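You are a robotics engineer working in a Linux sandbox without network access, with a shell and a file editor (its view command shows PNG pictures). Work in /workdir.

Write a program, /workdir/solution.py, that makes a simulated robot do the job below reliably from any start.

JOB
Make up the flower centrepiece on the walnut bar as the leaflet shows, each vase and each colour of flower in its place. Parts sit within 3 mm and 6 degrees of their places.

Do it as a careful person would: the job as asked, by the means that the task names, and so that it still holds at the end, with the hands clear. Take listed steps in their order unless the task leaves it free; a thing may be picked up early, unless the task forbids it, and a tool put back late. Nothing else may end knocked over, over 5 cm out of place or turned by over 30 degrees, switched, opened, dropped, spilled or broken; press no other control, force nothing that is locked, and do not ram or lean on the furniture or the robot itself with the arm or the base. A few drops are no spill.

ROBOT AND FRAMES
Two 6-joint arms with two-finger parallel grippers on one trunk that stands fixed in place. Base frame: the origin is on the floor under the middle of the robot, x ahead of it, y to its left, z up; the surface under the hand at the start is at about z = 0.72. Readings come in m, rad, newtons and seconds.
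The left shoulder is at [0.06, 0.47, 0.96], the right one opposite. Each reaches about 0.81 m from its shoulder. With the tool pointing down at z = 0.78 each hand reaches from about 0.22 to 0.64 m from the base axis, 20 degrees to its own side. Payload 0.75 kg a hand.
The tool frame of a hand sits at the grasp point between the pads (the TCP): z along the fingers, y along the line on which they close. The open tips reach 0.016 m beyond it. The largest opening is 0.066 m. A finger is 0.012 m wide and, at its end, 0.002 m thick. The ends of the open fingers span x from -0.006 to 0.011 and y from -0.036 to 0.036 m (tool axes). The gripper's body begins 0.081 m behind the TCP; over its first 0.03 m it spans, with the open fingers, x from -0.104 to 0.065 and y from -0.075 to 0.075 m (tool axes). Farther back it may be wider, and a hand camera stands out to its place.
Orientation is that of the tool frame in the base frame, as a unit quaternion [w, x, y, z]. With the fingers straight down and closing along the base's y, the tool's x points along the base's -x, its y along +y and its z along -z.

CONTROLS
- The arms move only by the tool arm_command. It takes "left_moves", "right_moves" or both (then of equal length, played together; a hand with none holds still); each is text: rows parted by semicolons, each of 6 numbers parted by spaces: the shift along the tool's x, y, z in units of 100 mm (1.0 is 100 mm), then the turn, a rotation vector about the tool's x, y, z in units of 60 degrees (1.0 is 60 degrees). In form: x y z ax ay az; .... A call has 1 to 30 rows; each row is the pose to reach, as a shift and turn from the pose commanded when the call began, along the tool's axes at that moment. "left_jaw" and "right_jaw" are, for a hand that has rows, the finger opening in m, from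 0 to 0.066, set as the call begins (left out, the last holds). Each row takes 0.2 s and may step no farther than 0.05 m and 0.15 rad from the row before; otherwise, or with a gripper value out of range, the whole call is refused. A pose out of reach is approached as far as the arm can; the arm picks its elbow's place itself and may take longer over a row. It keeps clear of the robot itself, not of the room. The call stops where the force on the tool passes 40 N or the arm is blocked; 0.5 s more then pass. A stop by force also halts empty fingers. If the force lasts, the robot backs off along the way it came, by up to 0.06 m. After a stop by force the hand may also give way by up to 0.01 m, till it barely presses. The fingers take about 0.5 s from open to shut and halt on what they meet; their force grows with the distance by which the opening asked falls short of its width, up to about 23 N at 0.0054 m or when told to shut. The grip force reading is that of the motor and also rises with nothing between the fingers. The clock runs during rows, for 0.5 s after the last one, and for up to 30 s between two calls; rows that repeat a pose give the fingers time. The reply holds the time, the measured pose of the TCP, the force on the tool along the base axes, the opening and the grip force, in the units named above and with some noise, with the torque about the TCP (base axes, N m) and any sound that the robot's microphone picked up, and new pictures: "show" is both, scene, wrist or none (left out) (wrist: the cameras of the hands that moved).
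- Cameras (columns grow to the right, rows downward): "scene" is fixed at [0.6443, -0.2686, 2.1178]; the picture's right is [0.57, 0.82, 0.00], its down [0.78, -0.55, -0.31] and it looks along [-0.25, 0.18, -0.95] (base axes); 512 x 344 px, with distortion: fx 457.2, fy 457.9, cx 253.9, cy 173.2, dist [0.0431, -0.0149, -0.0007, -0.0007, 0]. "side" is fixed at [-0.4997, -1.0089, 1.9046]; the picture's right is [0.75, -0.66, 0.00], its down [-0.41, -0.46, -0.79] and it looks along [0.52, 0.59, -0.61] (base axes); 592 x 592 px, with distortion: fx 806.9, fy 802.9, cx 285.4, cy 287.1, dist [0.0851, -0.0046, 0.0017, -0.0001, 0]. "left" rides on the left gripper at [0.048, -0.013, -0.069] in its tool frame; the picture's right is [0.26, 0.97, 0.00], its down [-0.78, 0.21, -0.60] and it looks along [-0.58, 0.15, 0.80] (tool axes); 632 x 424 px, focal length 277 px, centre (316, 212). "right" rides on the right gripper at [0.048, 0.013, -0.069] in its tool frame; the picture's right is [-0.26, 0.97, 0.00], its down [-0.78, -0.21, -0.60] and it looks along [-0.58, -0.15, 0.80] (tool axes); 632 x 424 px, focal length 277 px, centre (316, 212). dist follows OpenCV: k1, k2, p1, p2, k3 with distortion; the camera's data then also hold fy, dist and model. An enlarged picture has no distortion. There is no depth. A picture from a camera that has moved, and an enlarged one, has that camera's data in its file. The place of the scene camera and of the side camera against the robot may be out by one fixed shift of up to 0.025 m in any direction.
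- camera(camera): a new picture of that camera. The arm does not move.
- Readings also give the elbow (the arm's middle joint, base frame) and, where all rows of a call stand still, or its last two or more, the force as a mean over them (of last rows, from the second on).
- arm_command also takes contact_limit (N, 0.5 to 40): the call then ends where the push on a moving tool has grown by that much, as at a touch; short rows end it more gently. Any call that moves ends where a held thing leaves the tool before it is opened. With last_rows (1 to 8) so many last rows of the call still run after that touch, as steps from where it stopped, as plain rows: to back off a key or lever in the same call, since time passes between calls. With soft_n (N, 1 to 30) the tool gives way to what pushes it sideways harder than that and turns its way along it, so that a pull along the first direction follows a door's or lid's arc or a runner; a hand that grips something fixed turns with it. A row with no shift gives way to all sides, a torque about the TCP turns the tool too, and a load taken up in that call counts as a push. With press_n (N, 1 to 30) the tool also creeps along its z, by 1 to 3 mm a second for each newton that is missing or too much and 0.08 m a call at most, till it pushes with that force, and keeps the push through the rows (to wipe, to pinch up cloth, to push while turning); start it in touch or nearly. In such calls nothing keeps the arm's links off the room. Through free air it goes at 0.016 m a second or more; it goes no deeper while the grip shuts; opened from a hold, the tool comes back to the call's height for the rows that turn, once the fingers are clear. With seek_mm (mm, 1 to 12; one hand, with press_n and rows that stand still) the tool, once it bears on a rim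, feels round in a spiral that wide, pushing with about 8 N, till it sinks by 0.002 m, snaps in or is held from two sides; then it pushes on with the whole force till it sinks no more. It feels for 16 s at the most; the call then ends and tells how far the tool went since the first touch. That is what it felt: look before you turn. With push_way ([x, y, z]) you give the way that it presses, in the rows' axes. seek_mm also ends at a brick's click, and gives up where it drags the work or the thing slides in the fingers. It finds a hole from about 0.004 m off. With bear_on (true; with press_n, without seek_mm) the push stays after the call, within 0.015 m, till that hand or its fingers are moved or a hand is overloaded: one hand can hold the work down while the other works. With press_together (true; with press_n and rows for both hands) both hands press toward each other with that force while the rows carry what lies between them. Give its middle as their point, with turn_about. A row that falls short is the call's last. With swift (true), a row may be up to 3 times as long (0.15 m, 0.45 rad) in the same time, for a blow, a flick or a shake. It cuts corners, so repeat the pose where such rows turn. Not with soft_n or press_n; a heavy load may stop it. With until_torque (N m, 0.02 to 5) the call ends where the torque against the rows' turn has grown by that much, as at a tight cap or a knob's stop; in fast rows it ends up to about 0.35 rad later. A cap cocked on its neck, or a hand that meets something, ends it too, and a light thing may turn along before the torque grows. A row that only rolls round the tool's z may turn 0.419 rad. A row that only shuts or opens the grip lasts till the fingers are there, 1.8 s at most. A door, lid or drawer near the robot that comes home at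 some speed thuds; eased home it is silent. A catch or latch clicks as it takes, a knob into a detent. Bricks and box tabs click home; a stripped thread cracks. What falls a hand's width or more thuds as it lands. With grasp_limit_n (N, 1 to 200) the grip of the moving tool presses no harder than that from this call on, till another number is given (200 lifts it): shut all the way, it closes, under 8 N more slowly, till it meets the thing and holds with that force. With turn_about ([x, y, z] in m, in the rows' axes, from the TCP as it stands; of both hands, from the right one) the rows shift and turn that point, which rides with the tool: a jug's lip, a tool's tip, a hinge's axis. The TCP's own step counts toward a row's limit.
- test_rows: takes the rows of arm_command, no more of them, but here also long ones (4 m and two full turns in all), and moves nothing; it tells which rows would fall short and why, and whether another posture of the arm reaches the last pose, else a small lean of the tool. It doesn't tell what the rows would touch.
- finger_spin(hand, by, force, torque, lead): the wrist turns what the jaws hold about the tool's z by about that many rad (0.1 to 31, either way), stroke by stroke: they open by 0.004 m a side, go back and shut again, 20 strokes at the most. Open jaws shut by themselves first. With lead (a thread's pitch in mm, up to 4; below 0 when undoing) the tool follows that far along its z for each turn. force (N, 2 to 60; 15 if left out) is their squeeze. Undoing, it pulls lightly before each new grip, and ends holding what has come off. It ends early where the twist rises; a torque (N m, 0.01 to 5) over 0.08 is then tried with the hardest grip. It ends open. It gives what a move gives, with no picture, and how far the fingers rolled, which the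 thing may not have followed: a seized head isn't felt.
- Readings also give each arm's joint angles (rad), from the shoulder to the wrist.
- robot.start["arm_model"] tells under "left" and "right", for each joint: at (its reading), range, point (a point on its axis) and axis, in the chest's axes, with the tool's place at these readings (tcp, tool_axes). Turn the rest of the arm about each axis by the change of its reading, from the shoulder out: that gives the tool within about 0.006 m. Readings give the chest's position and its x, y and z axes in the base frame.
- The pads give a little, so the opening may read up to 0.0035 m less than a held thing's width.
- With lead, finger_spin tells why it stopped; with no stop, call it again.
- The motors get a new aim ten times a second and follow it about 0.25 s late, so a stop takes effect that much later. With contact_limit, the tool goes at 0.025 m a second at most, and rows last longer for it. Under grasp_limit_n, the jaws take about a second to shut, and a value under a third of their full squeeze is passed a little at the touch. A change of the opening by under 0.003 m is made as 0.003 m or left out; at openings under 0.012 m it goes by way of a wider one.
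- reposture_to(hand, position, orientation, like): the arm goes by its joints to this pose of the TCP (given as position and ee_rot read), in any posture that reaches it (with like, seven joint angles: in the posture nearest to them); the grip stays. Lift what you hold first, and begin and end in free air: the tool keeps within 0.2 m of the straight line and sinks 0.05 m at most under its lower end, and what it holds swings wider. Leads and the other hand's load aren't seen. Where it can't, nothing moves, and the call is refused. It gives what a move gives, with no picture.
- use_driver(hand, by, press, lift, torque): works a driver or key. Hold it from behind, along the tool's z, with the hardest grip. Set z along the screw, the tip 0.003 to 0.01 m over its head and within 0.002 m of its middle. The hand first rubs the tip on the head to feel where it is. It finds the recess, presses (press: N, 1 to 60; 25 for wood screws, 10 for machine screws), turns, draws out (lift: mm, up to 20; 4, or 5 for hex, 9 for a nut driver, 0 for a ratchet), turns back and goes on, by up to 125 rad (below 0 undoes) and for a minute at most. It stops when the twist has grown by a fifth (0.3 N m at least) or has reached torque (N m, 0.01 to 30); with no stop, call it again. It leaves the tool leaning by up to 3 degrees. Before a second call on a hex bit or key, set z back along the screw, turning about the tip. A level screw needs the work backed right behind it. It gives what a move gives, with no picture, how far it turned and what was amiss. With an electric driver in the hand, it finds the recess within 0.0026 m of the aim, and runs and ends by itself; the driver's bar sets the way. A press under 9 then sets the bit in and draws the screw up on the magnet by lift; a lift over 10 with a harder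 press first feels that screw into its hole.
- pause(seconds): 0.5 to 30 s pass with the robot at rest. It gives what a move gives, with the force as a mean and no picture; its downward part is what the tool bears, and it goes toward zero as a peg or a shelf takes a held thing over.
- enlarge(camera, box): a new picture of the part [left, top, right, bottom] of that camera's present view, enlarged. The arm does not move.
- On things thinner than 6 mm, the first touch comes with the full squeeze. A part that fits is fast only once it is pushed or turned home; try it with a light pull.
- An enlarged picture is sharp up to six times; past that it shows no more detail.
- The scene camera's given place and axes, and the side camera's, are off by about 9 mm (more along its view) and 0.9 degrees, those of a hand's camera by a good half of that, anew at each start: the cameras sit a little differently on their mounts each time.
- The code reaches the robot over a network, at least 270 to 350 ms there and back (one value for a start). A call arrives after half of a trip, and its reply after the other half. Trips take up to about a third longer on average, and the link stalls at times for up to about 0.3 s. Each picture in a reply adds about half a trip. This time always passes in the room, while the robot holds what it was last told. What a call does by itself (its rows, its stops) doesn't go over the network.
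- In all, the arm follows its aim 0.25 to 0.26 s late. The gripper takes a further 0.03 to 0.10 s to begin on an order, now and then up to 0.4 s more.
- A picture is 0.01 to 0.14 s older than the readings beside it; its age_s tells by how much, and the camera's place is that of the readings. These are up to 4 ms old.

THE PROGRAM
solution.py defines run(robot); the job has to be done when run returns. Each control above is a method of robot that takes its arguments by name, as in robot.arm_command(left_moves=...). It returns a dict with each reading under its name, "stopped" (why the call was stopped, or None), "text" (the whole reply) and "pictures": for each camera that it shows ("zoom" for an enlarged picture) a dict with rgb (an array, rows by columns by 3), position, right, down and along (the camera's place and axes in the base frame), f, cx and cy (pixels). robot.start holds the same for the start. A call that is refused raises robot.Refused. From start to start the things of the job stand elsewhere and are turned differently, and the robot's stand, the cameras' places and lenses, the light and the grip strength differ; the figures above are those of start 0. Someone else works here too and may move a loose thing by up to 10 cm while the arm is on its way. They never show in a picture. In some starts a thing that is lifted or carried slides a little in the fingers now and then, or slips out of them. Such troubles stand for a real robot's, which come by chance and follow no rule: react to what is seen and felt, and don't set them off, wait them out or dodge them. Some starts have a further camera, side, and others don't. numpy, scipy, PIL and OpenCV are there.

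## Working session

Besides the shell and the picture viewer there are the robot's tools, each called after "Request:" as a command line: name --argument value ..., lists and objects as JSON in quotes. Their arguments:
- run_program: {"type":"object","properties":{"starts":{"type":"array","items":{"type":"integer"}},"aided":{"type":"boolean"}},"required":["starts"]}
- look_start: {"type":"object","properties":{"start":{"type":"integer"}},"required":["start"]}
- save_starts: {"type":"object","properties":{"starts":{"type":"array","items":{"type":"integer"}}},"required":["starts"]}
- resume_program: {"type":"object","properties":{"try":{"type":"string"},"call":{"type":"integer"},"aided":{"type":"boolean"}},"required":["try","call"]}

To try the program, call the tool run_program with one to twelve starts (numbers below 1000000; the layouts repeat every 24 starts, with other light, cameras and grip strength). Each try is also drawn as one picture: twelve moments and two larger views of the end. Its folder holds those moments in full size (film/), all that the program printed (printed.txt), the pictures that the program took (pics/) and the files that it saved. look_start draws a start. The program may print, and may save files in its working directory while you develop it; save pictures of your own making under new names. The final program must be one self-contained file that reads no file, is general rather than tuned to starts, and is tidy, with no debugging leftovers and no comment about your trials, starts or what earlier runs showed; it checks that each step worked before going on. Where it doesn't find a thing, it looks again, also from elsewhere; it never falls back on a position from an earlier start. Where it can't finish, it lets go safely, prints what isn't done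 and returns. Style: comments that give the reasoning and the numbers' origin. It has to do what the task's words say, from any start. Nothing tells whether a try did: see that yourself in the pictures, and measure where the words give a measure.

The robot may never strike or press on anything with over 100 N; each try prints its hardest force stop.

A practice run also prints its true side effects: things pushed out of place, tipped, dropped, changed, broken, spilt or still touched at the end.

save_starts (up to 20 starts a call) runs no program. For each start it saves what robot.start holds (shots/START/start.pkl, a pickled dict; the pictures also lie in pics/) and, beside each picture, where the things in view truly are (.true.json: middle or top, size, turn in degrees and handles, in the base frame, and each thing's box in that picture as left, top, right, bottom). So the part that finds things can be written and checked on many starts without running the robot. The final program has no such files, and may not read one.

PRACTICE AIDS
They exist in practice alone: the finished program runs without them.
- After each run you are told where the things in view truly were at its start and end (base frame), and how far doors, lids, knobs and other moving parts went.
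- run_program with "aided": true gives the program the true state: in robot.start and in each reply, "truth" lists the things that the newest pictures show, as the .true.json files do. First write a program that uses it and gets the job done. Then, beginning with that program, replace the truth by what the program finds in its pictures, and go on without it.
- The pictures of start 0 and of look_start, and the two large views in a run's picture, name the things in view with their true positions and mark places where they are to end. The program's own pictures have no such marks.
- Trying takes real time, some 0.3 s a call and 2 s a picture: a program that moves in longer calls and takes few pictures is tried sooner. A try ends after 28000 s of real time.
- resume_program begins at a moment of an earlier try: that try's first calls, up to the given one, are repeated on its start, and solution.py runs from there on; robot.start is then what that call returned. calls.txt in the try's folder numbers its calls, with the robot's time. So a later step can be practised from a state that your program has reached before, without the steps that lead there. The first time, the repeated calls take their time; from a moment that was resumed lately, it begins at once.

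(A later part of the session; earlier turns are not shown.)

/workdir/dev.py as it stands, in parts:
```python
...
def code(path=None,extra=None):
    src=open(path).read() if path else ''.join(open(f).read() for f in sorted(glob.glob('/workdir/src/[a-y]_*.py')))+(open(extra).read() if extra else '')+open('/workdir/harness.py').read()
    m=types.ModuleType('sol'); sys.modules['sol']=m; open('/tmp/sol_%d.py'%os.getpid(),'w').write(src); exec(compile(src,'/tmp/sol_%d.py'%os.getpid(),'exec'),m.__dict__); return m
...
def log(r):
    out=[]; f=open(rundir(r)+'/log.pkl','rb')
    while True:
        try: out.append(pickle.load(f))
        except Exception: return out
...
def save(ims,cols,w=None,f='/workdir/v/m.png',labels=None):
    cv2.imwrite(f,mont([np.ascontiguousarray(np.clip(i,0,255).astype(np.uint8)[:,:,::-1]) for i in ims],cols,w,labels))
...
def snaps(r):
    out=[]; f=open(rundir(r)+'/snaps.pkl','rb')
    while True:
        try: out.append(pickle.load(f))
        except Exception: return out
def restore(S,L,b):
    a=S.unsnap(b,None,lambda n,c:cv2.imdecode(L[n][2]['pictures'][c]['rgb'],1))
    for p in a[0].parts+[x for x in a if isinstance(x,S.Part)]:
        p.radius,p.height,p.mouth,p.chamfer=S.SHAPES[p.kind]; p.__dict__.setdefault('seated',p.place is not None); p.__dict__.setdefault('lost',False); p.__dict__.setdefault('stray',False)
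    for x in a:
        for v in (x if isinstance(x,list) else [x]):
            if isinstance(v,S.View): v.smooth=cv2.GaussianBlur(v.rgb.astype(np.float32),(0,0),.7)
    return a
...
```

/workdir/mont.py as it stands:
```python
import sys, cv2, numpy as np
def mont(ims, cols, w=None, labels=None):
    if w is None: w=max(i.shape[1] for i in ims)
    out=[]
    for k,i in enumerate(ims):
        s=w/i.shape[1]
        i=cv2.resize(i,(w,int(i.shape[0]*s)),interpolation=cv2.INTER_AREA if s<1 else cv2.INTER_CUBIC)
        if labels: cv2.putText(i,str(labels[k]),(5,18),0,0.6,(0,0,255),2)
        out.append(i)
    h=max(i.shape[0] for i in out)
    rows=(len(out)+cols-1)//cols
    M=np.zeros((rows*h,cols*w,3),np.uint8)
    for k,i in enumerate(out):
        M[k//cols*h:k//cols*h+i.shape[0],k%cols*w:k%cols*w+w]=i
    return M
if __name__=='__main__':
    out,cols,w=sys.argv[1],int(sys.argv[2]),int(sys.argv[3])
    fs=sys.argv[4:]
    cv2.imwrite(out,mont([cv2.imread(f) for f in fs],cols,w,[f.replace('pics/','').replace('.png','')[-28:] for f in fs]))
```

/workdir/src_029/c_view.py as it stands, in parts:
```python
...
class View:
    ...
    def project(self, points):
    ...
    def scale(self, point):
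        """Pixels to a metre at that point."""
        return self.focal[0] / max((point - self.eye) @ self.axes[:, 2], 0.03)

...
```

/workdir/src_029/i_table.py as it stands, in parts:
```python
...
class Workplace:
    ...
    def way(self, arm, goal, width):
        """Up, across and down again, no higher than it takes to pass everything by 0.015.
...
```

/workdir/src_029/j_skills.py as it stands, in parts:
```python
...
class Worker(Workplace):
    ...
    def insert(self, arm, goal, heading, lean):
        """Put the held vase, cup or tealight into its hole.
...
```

```bash
cd /workdir; python3 ex/sum.py 029 3200
```

```text
start72 <DROP tall [0.47 0.16 0.81]@98> {drop@99} <lost tall [0.468 0.162 0.811] 0.0000@99> <true [('tall ', 90, [0.494, 0.099, 0.763])]@102> <hunt tall None@111> <stray tall [0.496 0.104 0.764] [-0.38  0.93  0.02] 0.9459@116> <mouth 0.1905@118> ta3 <DROP short [0.5  0.03 0.83]@190> {drop@191} <lost short [0.497 0.034 0.829] 0.0000@191> <true [('tall ', 90, [0.494, 0.099, 0.763]), ('short', 91, [0.454, -0.003, 0.763])]@195> <hunt short None@204> <gone short 2@229> <stray short [0.456 0.002 0.763] [0.52 0.85 0.04] 0.9009@233> <mouth 0.3868@236> sh2 <DROP cup [ 0.43 -0.03  0.83]@290> {drop@291} <lost cup [ 0.426 -0.032  0.829] 0.0000@291> <hunt cup None@303> <stray cup [ 0.403 -0.072  0.747] [-0.55 -0.6   0.58] 0.7897@308> <mouth 0.8606@310> {bar is not where it was@353} <bar moved 456 514 [-3.3 -1.1 13.6]@358> R@366 > {cup is not where it was@387} <true [('tall ', 90, [0.486, 0.11, 0.763]), ('short', 90, [0.421, 0.041, 0.762])]@389> <hunt cup None@398> <stray cup [ 0.391 -0.052  0.748] [-0.78  0.    0.63] 0.8610@403> <mouth 0.7558@406> cu8 <DROP tealight [0.31 0.19 0.81]@466> {drop@467} <lost tealight [0.313 0.188 0.814] 0.0000@467> > te8 <DROP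 red [ 0.51 -0.14  0.82]@553> {drop@554} <lost flower [ 0.509 -0.144  0.82 ] 0.0000@554> <true [('tall ', 90, [0.486, 0.11, 0.763]), ('chrys', 81, [0.52, -0.317, 0.732]), ('shor@557> <hunt flower red@566> <stray flower [ 0.512 -0.295  0.784] [ 0.55 -0.15 -0.82] 0.3045@571> <stray flower [ 0.5   -0.454  0.78 ] [0.06 1.   0.07] 0.4151@576> fl3 2.7d <hunt flower red@630> <stray flower [ 0.4   -0.509  0.794] [ 0.11  0.99 -0.09] 0.3974@634> <stray flower [0.474 0.039 0.82 ] [ 0.7  -0.33 -0.63] 0.2969@638> <DROP white [ 0.36 -0.26  0.93]@654> {drop@655} <lost flower [ 0.358 -0.264  0.934] 0.0000@655> <true [('chrys', 180, [0.224, -0.315, 0.787]), ('tall ', 90, [0.486, 0.11, 0.763]), ('ch@659> <hunt flower red@668> <stray flower [ 0.23  -0.311  0.785] [ 0.01 -0.01 -1.  ] 0.8390@673> <hunt flower white@673> <stray flower [0.483 0.116 0.817] [-0.14  0.99  0.08] 0.5526@679> <stray flower [ 0.322 -0.317  0.816] [0.51 0.62 0.6 ] 0.3617@683> H fl2 4.3d <inspect@737> 
   TRUTH 16 ch2:5/4 ch3:5/3 ch6:145/81 ch6:209/4 ch6:266/4 ch9:276/4 ch9:300/180 sh0:129/0 sh0:260/0 sh7:38/90 ta0:138/0 ta1:24/90 | 2066s sim, 1784 real

   TRUTH 16 ch2:5/4 ch3:5/3 ch6:145/81 ch6:209/4 ch6:266/4 ch9:276/4 ch9:300/180 sh0:129/0 sh0:260/0 sh7:38/90 ta0:138/0 ta1:24/90
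start73 <DROP tall [0.46 0.06 0.87]@93> {drop@94} <lost tall [0.465 0.063 0.868] 0.0000@94> <true [('tall ', 90, [0.383, 0.037, 0.733])]@97> <hunt tall None@106> <stray tall [0.381 0.037 0.731] [0.84 0.54 0.01] 0.9508@112> <mouth 0.0387@115> > ta3 <DROP short [0.48 0.09 0.76]@202> {drop@203} <lost short [0.477 0.092 0.763] 0.0000@203> <true [('tall ', 90, [0.383, 0.037, 0.733]), ('short', 91, [0.431, 0.121, 0.733])]@206> <hunt short None@215> <stray short [0.43  0.121 0.731] [-0.81  0.58 -0.01] 0.9403@219> <mouth 0.9253@221> > R@270 R@278 > R@317 > sh2 <DROP cup [ 0.48 -0.09  0.77]@387> {drop@388} <lost cup [ 0.483 -0.086  0.772] 0.0000@388> cu8 <DROP tealight [0.4  0.07 0.77]@445> {drop@446} <lost tealight [0.403 0.07  0.769] 0.0000@446> <hunt tealight None@458> <stray tealight [0.392 0.086 0.736] [-0.36  0.26  0.9 ] 0.5714@463> <stray tealight [0.23  0.295 0.745] [-0.56  0.83 -0.09] 0.5443@468> > <hunt tealight None@503> <stray tealight [ 0.299 -0.402  0.737] [ 0.02  0.97 -0.22] 0.3057@508> <stray tealight [0.23  0.323 0.739] [-0.06 -0.77  0.64] 0.4710@512> te8 <hunt tealight None@557> <stray tealight [ 0.299 -0.412  0.735] [-0.06 -0.97  0.22] 0.3608@561> <stray tealight [0.393 0.087 0.738] [-0.28 -0.21  0.94] 0.5796@565> <DROP red [ 0.64 -0.4   0.8 ]@581> {drop@582} <lost flower [ 0.643 -0.402  0.8  ] 0.0000@582> <true [('tall ', 90, [0.383, 0.037, 0.733]), ('short', 91, [0.431, 0.121, 0.733]), ('chr@585> <hunt tealight None@594> <stray tealight [0.396 0.083 0.734] [ 0.4  -0.31 -0.87] 0.5695@598> <stray tealight [ 0.645 -0.429  0.772] [-0.68  0.12 -0.72] 0.4333@603> {flower is not where it was@607} <hunt tealight None@618> <stray tealight [0.25  0.305 0.744] [-0.96  0.03  0.27] 0.2319@622> <stray tealight [ 0.638 -0.423  0.783] [-0.73 -0.43 -0.53] 0.4214@627> <stray tealight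 [ 0.807 -0.632  0.744] [ 0.65 -0.01  0.76] 0.2391@636> <stray tealight [ 0.818 -0.634  0.736] [ 0.78 -0.06  0.63] 0.2412@640> <stray tealight [ 0.342 -0.27   0.736] [-0.98 -0.   -0.19] 0.3941@647> fl3 3.0d <hunt tealight None@697> <stray tealight [ 0.595 -0.466  0.787] [-0.12  0.96 -0.26] 0.3221@701> <stray tealight [ 0.454 -0.443  0.781] [ 0.14  0.89 -0.43] 0.3381@706> <hunt flower red@706> <stray flower [ 0.583 -0.402  0.835] [-0. -0. -1.] 0.9828@710> <DROP white [ 0.47 -0.37  0.89]@724> {drop@725} <lost flower [ 0.473 -0.373  0.892] 0.0000@725> <true [('tall ', 90, [0.383, 0.037, 0.733]), ('short', 91, [0.431, 0.121, 0.733]), ('chr@729> <hunt tealight None@738> <stray tealight [ 0.453 -0.444  0.783] [ 0.15  0.91 -0.39] 0.3143@743> <stray tealight [ 0.289 -0.419  0.742] [ 0.08 -0.68  0.73] 0.3203@747> fl2 3.5d <inspect@782> 
   TRUTH 16 ca7:113/0 ch2:4/3 ch3:5/3 ch6:173/180 ch6:177/4 ch6:223/5 ch6:227/5 ch6:232/4 sh0:217/0 sh0:71/0 sh7:181/91 ta0:161/0 ta7:204/90 | 2193s sim, 1645 real

   TRUTH 16 ca7:113/0 ch2:4/3 ch3:5/3 ch6:173/180 ch6:177/4 ch6:223/5 ch6:227/5 ch6:232/4 sh0:217/0 sh0:71/0 sh7:181/91 ta0:161/0 ta7:204/90
start74 <DROP tall [0.49 0.04 0.83]@96> {drop@97} <lost tall [0.489 0.036 0.825] 0.0000@97> <true [('tall ', 90, [0.365, 0.112, 0.733])]@100> <hunt tall None@116> <stray tall [0.37  0.104 0.732] [0.19 0.98 0.  ] 0.9645@122> <mouth 0.8418@125> ta3 <DROP short [0.52 0.01 0.86]@183> {drop@184} <lost short [0.516 0.01  0.863] 0.0000@184> <true [('short', 114, [0.46, -0.011, 0.758]), ('tall ', 90, [0.365, 0.112, 0.733])]@188> <hunt short None@197> <gone short 2@221> <stray short [ 0.465 -0.022  0.761] [-0.87 -0.45 -0.22] 0.5750@226> <stray short [ 0.393 -0.385  0.792] [0.25 0.02 0.97] 0.2846@232> R@250 sh2x2@283 <hunt short None@308> <stray short [ 0.472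 -0.362  0.789] [-0.72  0.4   0.57] 0.3158@312> <stray short [ 0.462 -0.024  0.762] [-0.87 -0.43 -0.24] 0.5188@316> <DROP cup [ 0.32 -0.07  0.8 ]@329> {drop@330} <lost cup [ 0.324 -0.066  0.799] 0.0000@330> <hunt short None@349> <stray short [ 0.343 -0.092  0.756] [-0.71 -0.16  0.69] 0.4104@353> <stray short [ 0.328 -0.09   0.733] [-0.86  0.51  0.01] 0.5125@358> <hunt cup None@358> <stray cup [ 0.319 -0.076  0.744] [-0.47 -0.88  0.01] 0.6768@363> <stray cup [ 0.471 -0.058  0.868] [ 0.39 -0.02  0.92] 0.5226@367> R@390 R@400 R@408 R@416 R@428 R@437 > <hunt short None@467> <stray short [ 0.314 -0.072  0.763] [-0.07 -0.56  0.82] 0.3727@472> <stray short [ 0.506 -0.405  0.798] [-0.56 -0.56  0.61] 0.2330@476> R@499 R@505 R@515 R@525 R@540 R@548 R@562 > <hunt short None@594> <stray short [ 0.389 -0.037  0.757] [-0.08 -0.65  0.75] 0.3368@599> <stray short [0.571 0.01  0.762] [0.29 0.91 0.28] 0.3514@603> R@627 R@633 R@643 > <hunt short None@674> <stray short [ 0.39  -0.386  0.792] [0.25 0.05 0.97] 0.2422@679> <stray short [ 0.387 -0.048  0.755] [ 0.48  0.81 -0.33] 0.3318@685> R@707 R@713 R@719 R@731 R@738 R@744 R@752 > <hunt short None@786> <stray short [ 0.493 -0.359  0.775] [-0.71  0.71 -0.05] 0.2000@791> <stray short [0.569 0.005 0.753] [0.07 0.88 0.47] 0.5357@796> R@820 R@829 R@838 {cup would not go in@948} R@982 > <hunt short None@1015> <stray short [ 0.47  -0.015  0.761] [-0.39 -0.83 -0.41] 0.8844@1019> <mouth 0.1496@1022> R@1067 > R@1134 > R@1197 > R@1237 R@1243 R@1249 {cup cannot be made out in the fingers@1257} {cup cannot be made out in the fingers@1266} {cup cannot be made out in the fingers@1276} {cup cannot be made out in the fingers@1286} <put aside cup [ 0.287 -0.019  0.757] [-0.02 -0.01  1.  ]@1286> <true [('short', 119, [0.477, -0.001, 0.761]), ('tall ', 90, [0.365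, 0.112, 0.733])]@1294> R@1319 R@1325 R@1336 R@1345 R@1375 {cup cannot be made out in the fingers@1381} <GIVE UP ('cup', None, 8)@1381> <put aside cup [ 0.337 -0.11   0.746] [-0.01 -0.    1.  ]@1383> <DROP red [ 0.55 -0.25  0.82]@1406> {drop@1407} <lost flower [ 0.555 -0.253  0.816] 0.0000@1407> <true [('short', 120, [0.478, 0.0, 0.761]), ('tall ', 90, [0.365, 0.112, 0.733]), ('chry@1410> <hunt flower red@1419> <stray flower [ 0.525 -0.418  0.832] [ 0.6   0.63 -0.48] 0.3819@1424> <stray flower [ 0.467 -0.01   0.779] [0.91 0.37 0.19] 0.3947@1428> fl3 8.1d (3.6 -2.3 0.2 -6.1 5.4 0.9@1471) R@1471 <reseat 3 ('left', 0.126, 50) -24.0000@1471> 8.5d (3.4 -2.6 0.3 -6.2 5.8 1@1479) fl3 3.3d <hunt flower red@1510> <stray flower [ 0.435 -0.417  0.86

   TRUTH 16 ca8:152/0 ch3:4/3 ch6:167/4 ch6:171/4 ch6:225/4 ch6:228/4 ch6:363/81 ch7:60/180 sh7:166/0 sh7:340/0 sh8:24/120 ta0:119/0 ta7:122/90
start75 <DROP tall [0.45 0.03 0.82]@98> {drop@99} <lost tall [0.448 0.029 0.816] 0.0000@99> <true [('tall ', 90, [0.468, -0.013, 0.763])]@103> <hunt tall None@113> <stray tall [ 0.466 -0.01   0.763] [ 0.34 -0.94  0.02] 0.8911@118> <mouth 0.6253@120> ta3x2@163 <DROP short [0.48 0.23 0.78]@189> {drop@190} <lost short [0.484 0.226 0.783] 0.0000@190> sh2 {cup is not where it was@246} <DROP cup [0.39 0.06 0.8 ]@265> {drop@266} <lost cup [0.39  0.06  0.803] 0.0000@266> R@293 R@301 > R@335 > cu8 <DROP tealight [0.28 0.12 0.8 ]@401> {drop@402} <lost tealight [0.275 0.122 0.801] 0.0000@402> <true [('tall ', 90, [0.48, -0.003, 0.763])]@406> te8 <DROP red [ 0.46 -0.19  0.87]@465> {drop@466} <lost flower [ 0.464 -0.192  0.868] 0.0000@466> <true [('chrys', 81, [0.611, 0.014, 0.732]), ('tall ', 90, [0.48, -0.003, 0.763])]@469> <hunt flower red@478> <stray flower [ 0.471 -0.081  0.822] [-0.6  -0.8   0.02] 0.4378@482>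 <stray flower [0.608 0.017 0.733] [-0.12 -0.98  0.16] 1.0000@486> fl3 2.1d <DROP white [ 0.33 -0.32  0.89]@538> {drop@539} <lost flower [ 0.327 -0.323  0.889] 0.0000@539> <true [('chrys', 81, [0.454, -0.641, 0.012]), ('chrys', 81, [0.611, 0.014, 0.732]), ('ta@543> <hunt flower white@552> <stray flower [0.464 0.05  0.83 ] [ 0.13 -0.78 -0.62] 0.4670@556> <stray flower [ 0.383 -0.321  0.871] [-0.84  0.02 -0.54] 0.3237@561> fl2 4.0d <inspect@602> 
   TRUTH 16 ca7:165/0 ch2:5/4 ch2:94/81 ch3:5/2 ch6:182/4 ch6:193/4 ch6:222/5 ch6:436/81 sh0:127/0 sh0:178/0 sh0:215/0 ta0:247/0 ta2:38/90 | 1577s sim, 1363 real

   TRUTH 16 ca7:165/0 ch2:5/4 ch2:94/81 ch3:5/2 ch6:182/4 ch6:193/4 ch6:222/5 ch6:436/81 sh0:127/0 sh0:178/0 sh0:215/0 ta0:247/0 ta2:38/90
start76 <DROP tall [0.57 0.23 0.85]@95> {drop@96} <lost tall [0.57  0.234 0.847] 0.0000@96> ta3 <DROP short [0.51 0.13 0.83]@161> {drop@162} <lost short [0.506 0.131 0.828] 0.0000@162> <true [('short', 91, [0.488, 0.079, 0.763])]@165> <hunt short None@174> <stray short [0.489 0.081 0.763] [0.34 0.94 0.01] 0.9275@178> <mouth 0.2978@181> R@204 R@231 sh2 <DROP cup [ 0.4  -0.1   0.79]@277> {drop@278} <lost cup [ 0.404 -0.102  0.787] 0.0000@278> cu8 <DROP tealight [0.46 0.01 0.79]@354> {drop@355} <lost tealight [0.461 0.006 0.786] 0.0000@355> <hunt tealight None@368> <stray tealight [0.46  0.007 0.759] [-0.02  0.    1.  ] 0.9231@372> te8 <DROP red [ 0.52 -0.37  0.8 ]@426> {drop@427} <lost flower [ 0.517 -0.367  0.796] 0.0000@427> <true [('short', 91, [0.488, 0.079, 0.763]), ('chrys', 86, [0.636, -1.046, 0.016])]@430> <hunt flower red@440> <stray flower [ 0.397 -0.414  0.878] [ 0.19  0.81 -0.55] 0.3963@445> <stray flower [ 0.314 -0.324  0.883] [ 0.86 -0.26 -0.44] 0.6507@451> fl3 3.7d <hunt flower red@502> <stray flower [ 0.352 -0.309  0.863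] [-0.27 -0.61 -0.75] 0.3841@507> <stray flower [0.542 0.031 0.822] [-0.05 -0.1  -0.99] 0.3605@513> <DROP white [ 0.49 -0.43  0.87]@529> {drop@530} <lost flower [ 0.487 -0.427  0.866] 0.0000@530> {no clear way for the right arm@531} {no clear way for the right arm@531} {no clear way for the right arm@531} {no clear way for the right arm@531} {no clear way for the right arm@531} {no clear way for the right arm@531} <GIVE UP ('flower', 'white', 2)@531> <inspect@531> 
   TRUTH 16 ch3:5/4 ch6:204/81 ch6:210/4 ch6:259/4 ch6:266/4 ch6:869/86 ch9:223/4 sh0:196/0 sh0:320/0 sh7:13/91 ta0:164/0 ta0:211/0 | 1383s sim, 1317 real

   TRUTH 16 ch3:5/4 ch6:204/81 ch6:210/4 ch6:259/4 ch6:266/4 ch6:869/86 ch9:223/4 sh0:196/0 sh0:320/0 sh7:13/91 ta0:164/0 ta0:211/0
start77 <DROP tall [0.32 0.15 0.76]@96> {drop@97} <lost tall [0.316 0.151 0.763] 0.0000@97> <true [('tall ', 90, [0.389, 0.133, 0.733])]@100> <hunt tall None@110> <stray tall [0.386 0.129 0.731] [-0.96  0.28  0.  ] 0.9273@115> <mouth 0.2292@117> {left arm stopped: stopped in row 5 (left hand): the held t@129} <lost tall [0.515 0.382 0.813] 0.0000@129> ta3 <DROP short [0.42 0.08 0.78]@199> {drop@200} <lost short [0.423 0.077 0.779] 0.0000@200> <true [('short', 91, [0.459, 0.046, 0.763]), ('tall ', 90, [0.389, 0.133, 0.733])]@203> <hunt short None@213> <stray short [0.456 0.041 0.762] [-0.68  0.73  0.03] 0.8246@217> <mouth 0.3737@219> R@236 sh2 <DROP cup [ 0.41 -0.05  0.79]@283> {drop@284} <lost cup [ 0.412 -0.045  0.793] 0.0000@284> <true [('short', 91, [0.458, 0.046, 0.763]), ('tall ', 90, [0.389, 0.133, 0.733])]@287> <hunt cup None@297> <stray cup [ 0.404 -0.049  0.771] [ 0.18 -0.04  0.98] 0.4500@301> <stray cup [ 0.408 -0.049  0.768] [ 0.01 -0.01  1.  ] 0.8933@305> > cu8 <DROP tealight [0.45 0.24 0.81]@395> {drop@396} <lost tealight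 [0.454 0.242 0.81 ] 0.0000@396> te8x2@444 <DROP red [ 0.5  -0.3   0.79]@470> {drop@471} <lost flower [ 0.496 -0.304  0.793] 0.0000@471> <true [('short', 91, [0.458, 0.046, 0.763]), ('tall ', 90, [0.389, 0.133, 0.733]), ('chr@474> <hunt flower white@484> <stray flower [ 0.286 -0.25   0.775] [-0.03 -0.21  0.98] 0.4167@489> <stray flower [ 0.512 -0.348  0.802] [-0.27  0.83 -0.5 ] 0.4860@495> fl3 3.0d <hunt flower white@541> <stray flower [ 0.491 -0.427  0.801] [ 0.21  0.96 -0.19] 0.4820@545> <stray flower [ 0.461 -0.242  0.786] [-0.01  0.   -1.  ] 0.8347@550> {right arm cannot follow the line@559} <true [('short', 91, [0.458, 0.046, 0.763]), ('tall ', 90, [0.389, 0.133, 0.733]), ('chr@562> <DROP white [ 0.35 -0.06  0.94]@580> {drop@581} <lost flower [ 0.347 -0.057  0.939] 0.0000@581> <true [('short', 91, [0.458, 0.046, 0.763]), ('tall ', 90, [0.389, 0.133, 0.733]), ('chr@585> <hunt flower white@595> <stray flower [ 0.529 -0.055  0.787] [0.26 0.94 0.24] 0.4535@599> <stray flower [0.418 0.272 0.731] [-0.82 -0.55  0.14] 0.9911@603> {stem missed the vase@633} fl2 1.9d <inspect@661> 
   TRUTH 16 ca9:154/0 ch2:5/2 ch3:4/8 ch6:146/4 ch6:183/4 ch6:183/5 ch6:198/4 ch6:226/4 sh0:186/0 sh0:86/0 sh7:36/91 ta0:131/0 ta7:94/90 | 1881s sim, 1736 real

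   TRUTH 16 ca9:154/0 ch2:5/2 ch3:4/8 ch6:146/4 ch6:183/4 ch6:183/5 ch6:198/4 ch6:226/4 sh0:186/0 sh0:86/0 sh7:36/91 ta0:131/0 ta7:94/90
start78 <DROP tall [0.48 0.03 0.79]@97> {drop@98} <lost tall [0.478 0.034 0.794] 0.0000@98> <true [('tall ', 92, [0.528, 0.0, 0.763])]@101> <hunt tall None@112> <stray tall [0.535 0.005 0.763] [-0.8   0.6   0.04] 0.8750@117> <mouth 0.2958@119> R@138 ta3 <DROP short [0.46 0.25 0.8 ]@178> {drop@179} <lost short [0.459 0.249 0.798] 0.0000@179> <true [('tall ', 93, [0.533, 0.007, 0.762])]@182> R@208 sh2 <DROP cup [ 0.41 -0.08  0.79]@256> {drop@257} <lost cup [ 0.414 -0.075  0.788] 0.0000@257> <true [('tall ', 116, [0.552, 0.026, 0.754])]@260> <hunt cup None@271> <stray cup [ 0.396 -0.117  0.741] [0.04 0.13 0.99] 0.4007@275> <stray cup [ 0.4   -0.111  0.741] [-0.22 -0.76  0.61] 0.4118@280> cu8 <hunt cup None@334> <stray cup [ 0.394 -0.118  0.742] [-0.07  0.26  0.96] 0.4503@339> <stray cup [ 0.393 -0.118  0.743] [-0.13  0.14  0.98] 0.4300@343> {tealight is not where it was@349} <hunt cup None@363> <stray cup [0.324 0.566 0.742] [-0.93  0.1   0.35] 0.2632@367> <stray cup [ 0.399 -0.113  0.732] [-0.03 -0.16  0.99] 0.4595@371> <DROP tealight [0.29 0.22 0.83]@389> {drop@390} <lost tealight [0.291 0.221 0.828] 0.0000@390> <hunt cup None@405> <stray cup [ 0.397 -0.119  0.741] [-0.04 -0.16  0.99] 0.3792@409> <stray cup [0.331 0.571 0.75 ] [0.35 0.35 0.87] 0.2107@414> te8 <hunt cup None@475> <stray cup [ 0.308 -0.336  0.778] [-0.96 -0.22 -0.19] 0.2830@479> <stray cup [ 0.309 -0.33   0.777] [-0.97 -0.22 -0.15] 0.3164@483> <DROP red [ 0.51 -0.2   0.81]@495> {drop@496} <lost flower [ 0.513 -0.203  0.808] 0.0000@496> <true [('tall ', 116, [0.552, 0.026, 0.754]), ('chrys', 81, [0.682, -0.383, 0.732])]@499> <hunt cup None@510> <stray cup [ 0.65  -0.355  0.738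] [-0.89  0.45  0.07] 0.4137@515> <stray cup [ 0.507 -0.339  0.779] [ 0.84 -0.47  0.29] 0.2300@519> <hunt flower red@519> <stray flower [ 0.295 -0.266  0.818] [ 0.24  0.11 -0.96] 0.4831@524> <stray flower [ 0.672 -0.36   0.782] [ 0.56 -0.41 -0.72] 0.5274@528> fl3 2.3d <hunt cup None@580> <stray cup [ 0.353 -0.354  0.778] [ 0.73 -0.53 -0.43] 0.3182@585> <stray cup [ 0.305 -0.32   0.777] [-0.97 -0.09 -0.23] 0.2335@590> <hunt flower red@590> <stray flower [ 0.692 -0.377  0.731] [-0.83  0.54  0.16] 0.9604@596> <DROP white [ 0.49 -0.31  0.87]@608> {drop@609} <lost flower [ 0.494 -0.31   0.87 ] 0.0000@609> {no clear way for the right arm@610} {no clear way for the right arm@610} {no clear way for the right arm@610} {no clear way for the right arm@610} {no clear way for the right arm@610} {no clear way for the right arm@610} <GIVE UP ('flower', 'white', 2)@610> <inspect@610> 
   TRUTH 16 ca7:142/0 ch3:4/2 ch6:174/86 ch6:197/4 ch6:223/4 ch6:245/4 ch6:270/81 ch9:224/4 sh0:163/0 sh0:211/0 sh0:228/0 ta0:220/0 ta2:58/116 | 1766s sim, 1597 real

   TRUTH 16 ca7:142/0 ch3:4/2 ch6:174/86 ch6:197/4 ch6:223/4 ch6:245/4 ch6:270/81 ch9:224/4 sh0:163/0 sh0:211/0 sh0:228/0 ta0:220/0 ta2:58/116
start79 <DROP tall [ 0.62 -0.01  0.8 ]@91> {drop@92} <lost tall [ 0.615 -0.013  0.802] 0.0000@92> <hunt tall None@106> <gone tall 3@130> <stray tall [ 0.614 -0.01   0.802] [0.01 0.01 1.  ] 0.9033@134> {no way to bring a tall to socket 4@136} {no way to bring a tall to socket 4@143} {no way to bring a tall to socket 4@150} {no way to bring a tall to socket 4@157} {no way to bring a tall to socket 4@164} {no way to bring a tall to socket 4@171} <GIVE UP ('tall', None, 3)@171> {no way to bring a short to socket 3@177} {no way to bring a short to socket 3@184} {no way to bring a short to socket 3@191} {no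 way to bring a short to socket 3@198} {no way to bring a short to socket 3@205} {no way to bring a short to socket 3@212} {no way to bring a short to socket 3@219} <GIVE UP ('short', None, 2)@219> <DROP cup [ 0.41 -0.09  0.88]@239> {drop@240} <lost cup [ 0.406 -0.092  0.876] 0.0000@240> cu8 <DROP tealight [0.38 0.12 0.87]@304> {drop@305} <lost tealight [0.383 0.12  0.874] 0.0000@305> te8 <inspect@347> 
   TRUTH 16 ch6:161/3 ch6:171/3 ch6:197/3 ch6:220/3 ch6:226/3 ch6:227/3 ch6:247/3 sh0:124/0 sh0:194/0 sh0:275/0 sh7:149/0 ta0:214/0 ta0:77/0 ta3:23/0 | 698s sim, 399 real
```

```bash
cd /workdir
cat ex/ho1.py; cat harness.py | head -70; sed -n 1,46p dev.py
```

```text
# rebuild the overview at each first hunt; show change patches (magenta) and colour patches (cyan)
import sys,re; sys.path.insert(0,'/workdir')
from dev import *
S=code(); S.note=lambda *a:None; ims=[]; lab=[]
for r in sys.argv[1:]:
  L=log(r); SN=snaps(r); t=open(rundir(r)+'/notes.txt').read(); good=0; seen=set()
  for l in t.splitlines():
    m=re.match(r'\[(\d+) \d+s\] survey \w+ (\d+)',l)
    if m and int(m[2])==20: good=int(m[1])
    m=re.match(r'\[(\d+) \d+s\] NB hunt (\w+) (\w+)',l)
    if not m or good in seen: continue
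    seen.add(good); n=int(m[1]); part=S.Part(m[2],S.UP,colour=None if m[3]=='None' else m[3])
    nxt=[s for s in SN if s[0]>=n and s[1] in('advance','stray','align')]
    if not nxt: continue
    job=restore(S,L,nxt[0][2])[0]; job.parts=[p for p in job.parts if not p.stray and not p.lost]
    for arm in job.arms: arm.held=None
    def ov(n,around):
        m=max(i for i in range(n+1) if L[i][0]=='camera'); R=Replay(L,S); R.i=m-1; job.camera.robot=R
        return job.camera.overview(job.bar,around)
    try: v=ov(n,None); before=ov(good,[np.array([5,5,.72])])
    except Halt: continue
    mask=S.turned_up(v,before,job.bar)
    A=S.spot_strays(v,mask,part,job.bar,job.things()); B=S.spot_strays(v,S.coloured_like(v,part),part,job.bar,job.things())
    print(r,n,m[2],m[3],np.round(A,3)[:,:2].tolist() if A else [],len(B))
    im=np.clip(v.rgb,0,255).astype(np.uint8).copy(); cv2.drawContours(im,cv2.findContours(mask.astype(np.uint8),1,2)[0],-1,(0,0,255),1)
    for pts,c,rad in ((A,(255,0,255),30),(B,(0,255,255),22)):
        for i,p in enumerate(pts): cv2.circle(im,tuple(v.project(p).astype(int)),rad,c,2); cv2.putText(im,str(i),tuple(v.project(p).astype(int)+[rad,-rad*(rad>25)+20]),0,1,c,2)
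    ims.append(im[40:620,60:1180]); lab.append('%s %d %s'%(r[-7:],n,m[2]))
save(ims[:10],2,760,labels=lab[:10])


# ---- development harness (not part of the final program) ----
import pickle as _pk, time as _tm, traceback as _tb
np.set_printoptions(precision=4, suppress=True, linewidth=200)
_S = {'n': 0, 'f': None, 't': 0, 'pics': {}, 'snaps': None}
def note(*a):
    s = '[%d %.0fs] ' % (_S['n'], _S['t']) + ' '.join(('%.4f' % x if isinstance(x, float) else str(x)) for x in a)
    if _S['f']: _S['f'].write(s + '\n'); _S['f'].flush()
    else: print(s)
def _pack(r):
    d = dict(r); d['pictures'] = {c: dict(p, rgb=cv2.imencode('.png', np.asarray(p['rgb']), [cv2.IMWRITE_PNG_COMPRESSION, 1])[1]) for c, p in (r.get('pictures') or {}).items()}
    return d
class _Logged:
    def __init__(s, robot):
        s.r = robot; s.start = robot.start; s.Refused = robot.Refused; s.f = open('log.pkl', 'wb'); _pk.dump(('start', {}, _pack(s.start)), s.f)
    def __getattr__(s, name):
        def call(**k):
            _S['n'] += 1
            try: r = getattr(s.r, name)(**k)
            except s.Refused as e:
                _pk.dump((name, k, {'refused': str(e)}), s.f); s.f.flush(); note('REFUSED', name, e); raise
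            _S['pics'].update({id(p['rgb']): (_S['n'], c, p['rgb'].shape) for c, p in (r.get('pictures') or {}).items()})
            _S['t'] = r.get('time', _S['t']); _pk.dump((name, k, _pack(r)), s.f); s.f.flush(); return r
        return call
_run = run
def run(robot):
    _S['f'] = open('notes.txt', 'w'); _S['snaps'] = open('snaps.pkl', 'wb'); t0 = _tm.time()
    try: _run(_Logged(robot))
    except Exception:
        note(_tb.format_exc()); print('CRASH', _tb.format_exc()[-300:])
    if 'truth' in robot.start:
        T = robot.camera(camera='scene')['truth']; b = [t for t in T if 'bar' in t['name']]
        if b:
            B = Bar(*b[0]['centre'][:2], np.radians(b[0]['yaw'])); o = []
            for t in T:
                if t is not b[0]:
                    c = np.array(t['centre']); d = [norm((c - B.socket(i))[:2]) for i in range(10)]; i = int(np.argmin(d))
                    if 'chrys' in t['name'] or d[i] > .003 or t['tilt'] > 2: o.append('%s%d:%.0f/%d' % (t['name'][:2], i, 1000 * d[i], t['tilt']))
            note('TRUTH', len(T), ' '.join(sorted(o)))
    note('END real %.0f s cpu %.0f s' % (_tm.time() - t0, _tm.process_time()))
def dump(job):
    v = job.view; d = dict(v.__dict__, smooth=None, rgb=np.clip(v.rgb, 0, 255).astype(np.uint8))
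    _pk.dump((d, job.bar.place, [a.calibration for a in job.arms], job.camera.correction), open('ov.pkl', 'wb'))
import io as _io
class _Out(_pk.Pickler):
    def persistent_id(s, o):
        if isinstance(o, type) and globals().get(o.__name__) is o and o.__module__ not in ('builtins',) and not o.__module__.startswith(('scipy', 'numpy')): return ('cls', o.__name__)
        if isinstance(o, _Logged): return ('robot',)
        if isinstance(o, np.ndarray) and o.ndim == 3 and o.size > 50000:
            k = _S['pics'].get(id(o))
            if not k and _S.get('keep') and o.shape[1] > 1000 and any(o is v.rgb for v in _S['keep']): return ('png', cv2.imencode('.png', np.clip(o, 0, 255).astype(np.uint8))[1].tobytes())
            return ('img',) + (k[:2] if k and o.dtype == np.uint8 else (None, None))
class _In(_pk.Unpickler):
    robot = None; images = None
    def persistent_load(s, k):
        if k[0] == 'cls': return globals()[k[1]]
        if k[0] == 'robot': return s.robot
        if k[0] == 'png': return cv2.imdecode(np.frombuffer(k[1], np.uint8), 1)
        return s.images(*k[1:]) if s.images and k[1] is not None else np.zeros((424, 632, 3), np.uint8)
def snap(tag, *a):
    if not _S['snaps']: return
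    _S['keep'] = [v for v in a if isinstance(v, View)]
    b = _io.BytesIO(); _Out(b).dump(a); _pk.dump((_S['n'], tag, b.getvalue()), _S['snaps']); _S['snaps'].flush()
def unsnap(b, robot=None, images=None):
    u = _In(_io.BytesIO(b)); u.robot, u.images = robot, images; return u.load()
"""offline helpers: S=code() current sources; log(run); replay(run, upto)"""
import glob,pickle,cv2,numpy as np,types,sys,os
from mont import mont
def code(path=None,extra=None):
    src=open(path).read() if path else ''.join(open(f).read() for f in sorted(glob.glob('/workdir/src/[a-y]_*.py')))+(open(extra).read() if extra else '')+open('/workdir/harness.py').read()
    m=types.ModuleType('sol'); sys.modules['sol']=m; open('/tmp/sol_%d.py'%os.getpid(),'w').write(src); exec(compile(src,'/tmp/sol_%d.py'%os.getpid(),'exec'),m.__dict__); return m
def rundir(r): return sorted(glob.glob(f'/workdir/runs/*{r}'))[-1]
def log(r):
    out=[]; f=open(rundir(r)+'/log.pkl','rb')
    while True:
        try: out.append(pickle.load(f))
        except Exception: return out
def unpack(r):
    d=dict(r); d['pictures']={c:dict(p,rgb=cv2.imdecode(p['rgb'],1)) for c,p in r.get('pictures',{}).items()}; return d
class Halt(BaseException): pass
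class Replay:
    class Refused(Exception): pass
    def __init__(s,L,S,upto=10**9): s.L=L; s.i=0; s.start=unpack(L[0][2]); s.upto=upto; s.S=S
    def __getattr__(s,name):
        def call(**k):
            if s.i>=s.upto or s.i+1>=len(s.L): raise Halt()
            s.i+=1; n,a,r=s.L[s.i]; s.S._S['n']=s.i
            if n!=name: print('DIVERGED at',s.i,n,name); raise Halt()
            if 'refused' in r: raise s.Refused(r['refused'])
            return unpack(r)
        return call
def save(ims,cols,w=None,f='/workdir/v/m.png',labels=None):
    cv2.imwrite(f,mont([np.ascontiguousarray(np.clip(i,0,255).astype(np.uint8)[:,:,::-1]) for i in ims],cols,w,labels))
def draw(sight,x,im=None,k=1):
    view,thing=sight.model(x); im=cv2.resize(view.rgb,None,fx=k,fy=k,interpolation=cv2.INTER_CUBIC) if im is None else im
    px=view.project(thing.outline(view.eye).points); good=np.zeros(len(px),bool); good[np.where(sight.used)[0][abs(sight.misses(x))<1]]=True
    for p,g in zip(px[sight.shown],good[sight.shown]): cv2.circle(im,tuple(np.round((p+.5)*k-.5).astype(int)),max(1,k//2+(k>3)*int(view.focal[0]>400)),(0,255,0) if g else (255,0,255),-1)
    return im
def snaps(r):
    out=[]; f=open(rundir(r)+'/snaps.pkl','rb')
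    while True:
        try: out.append(pickle.load(f))
        except Exception: return out
def restore(S,L,b):
    a=S.unsnap(b,None,lambda n,c:cv2.imdecode(L[n][2]['pictures'][c]['rgb'],1))
    for p in a[0].parts+[x for x in a if isinstance(x,S.Part)]:
        p.radius,p.height,p.mouth,p.chamfer=S.SHAPES[p.kind]; p.__dict__.setdefault('seated',p.place is not None); p.__dict__.setdefault('lost',False); p.__dict__.setdefault('stray',False)
    for x in a:
        for v in (x if isinstance(x,list) else [x]):
            if isinstance(v,S.View): v.smooth=cv2.GaussianBlur(v.rgb.astype(np.float32),(0,0),.7)
    return a
```

```bash
cd /workdir && cat > ex/s6.py <<'E'
# overview (with the point) and the two hand views of stray snaps: RUN_startNN:call
import sys; sys.path.insert(0,'/workdir')
from dev import *
S=code(); S.note=lambda *a:None; ims=[]; lab=[]; Z=float(os.environ.get('Z',.2))
def crop(v,p,Z):
    c=v.project(p); h=Z*v.scale(p)/2; g=190/h
    return cv2.warpAffine(v.rgb,np.array([[g,0,190-g*c[0]],[0,g,150-g*c[1]]]),(380,300),flags=cv2.INTER_CUBIC)
for a in sys.argv[1:]:
    r,n=a.split(':'); L=log(r); s=[s for s in snaps(r) if s[1]=='stray' and s[0]==int(n)][0]
    job,part,above,point,views=restore(S,L,s[2])
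    for v,z in [(above,2.2*Z)]+[(v,Z) for v in views]:
        im=crop(v,point,z); cv2.circle(im,(190,150),3,(255,0,255),-1); ims.append(im); lab.append('%s %s'%(a[9:],part.colour or part.kind))
save(ims,6,330,labels=lab)
E
python3 ex/s6.py 029_start72:571 029_start73:463 029_start74:226 029_start74:363 029_start74:1424 029_start77:301 029_start77:489 029_start78:275 029_start78:524 029_start78:528
```

```text
(no output)
```

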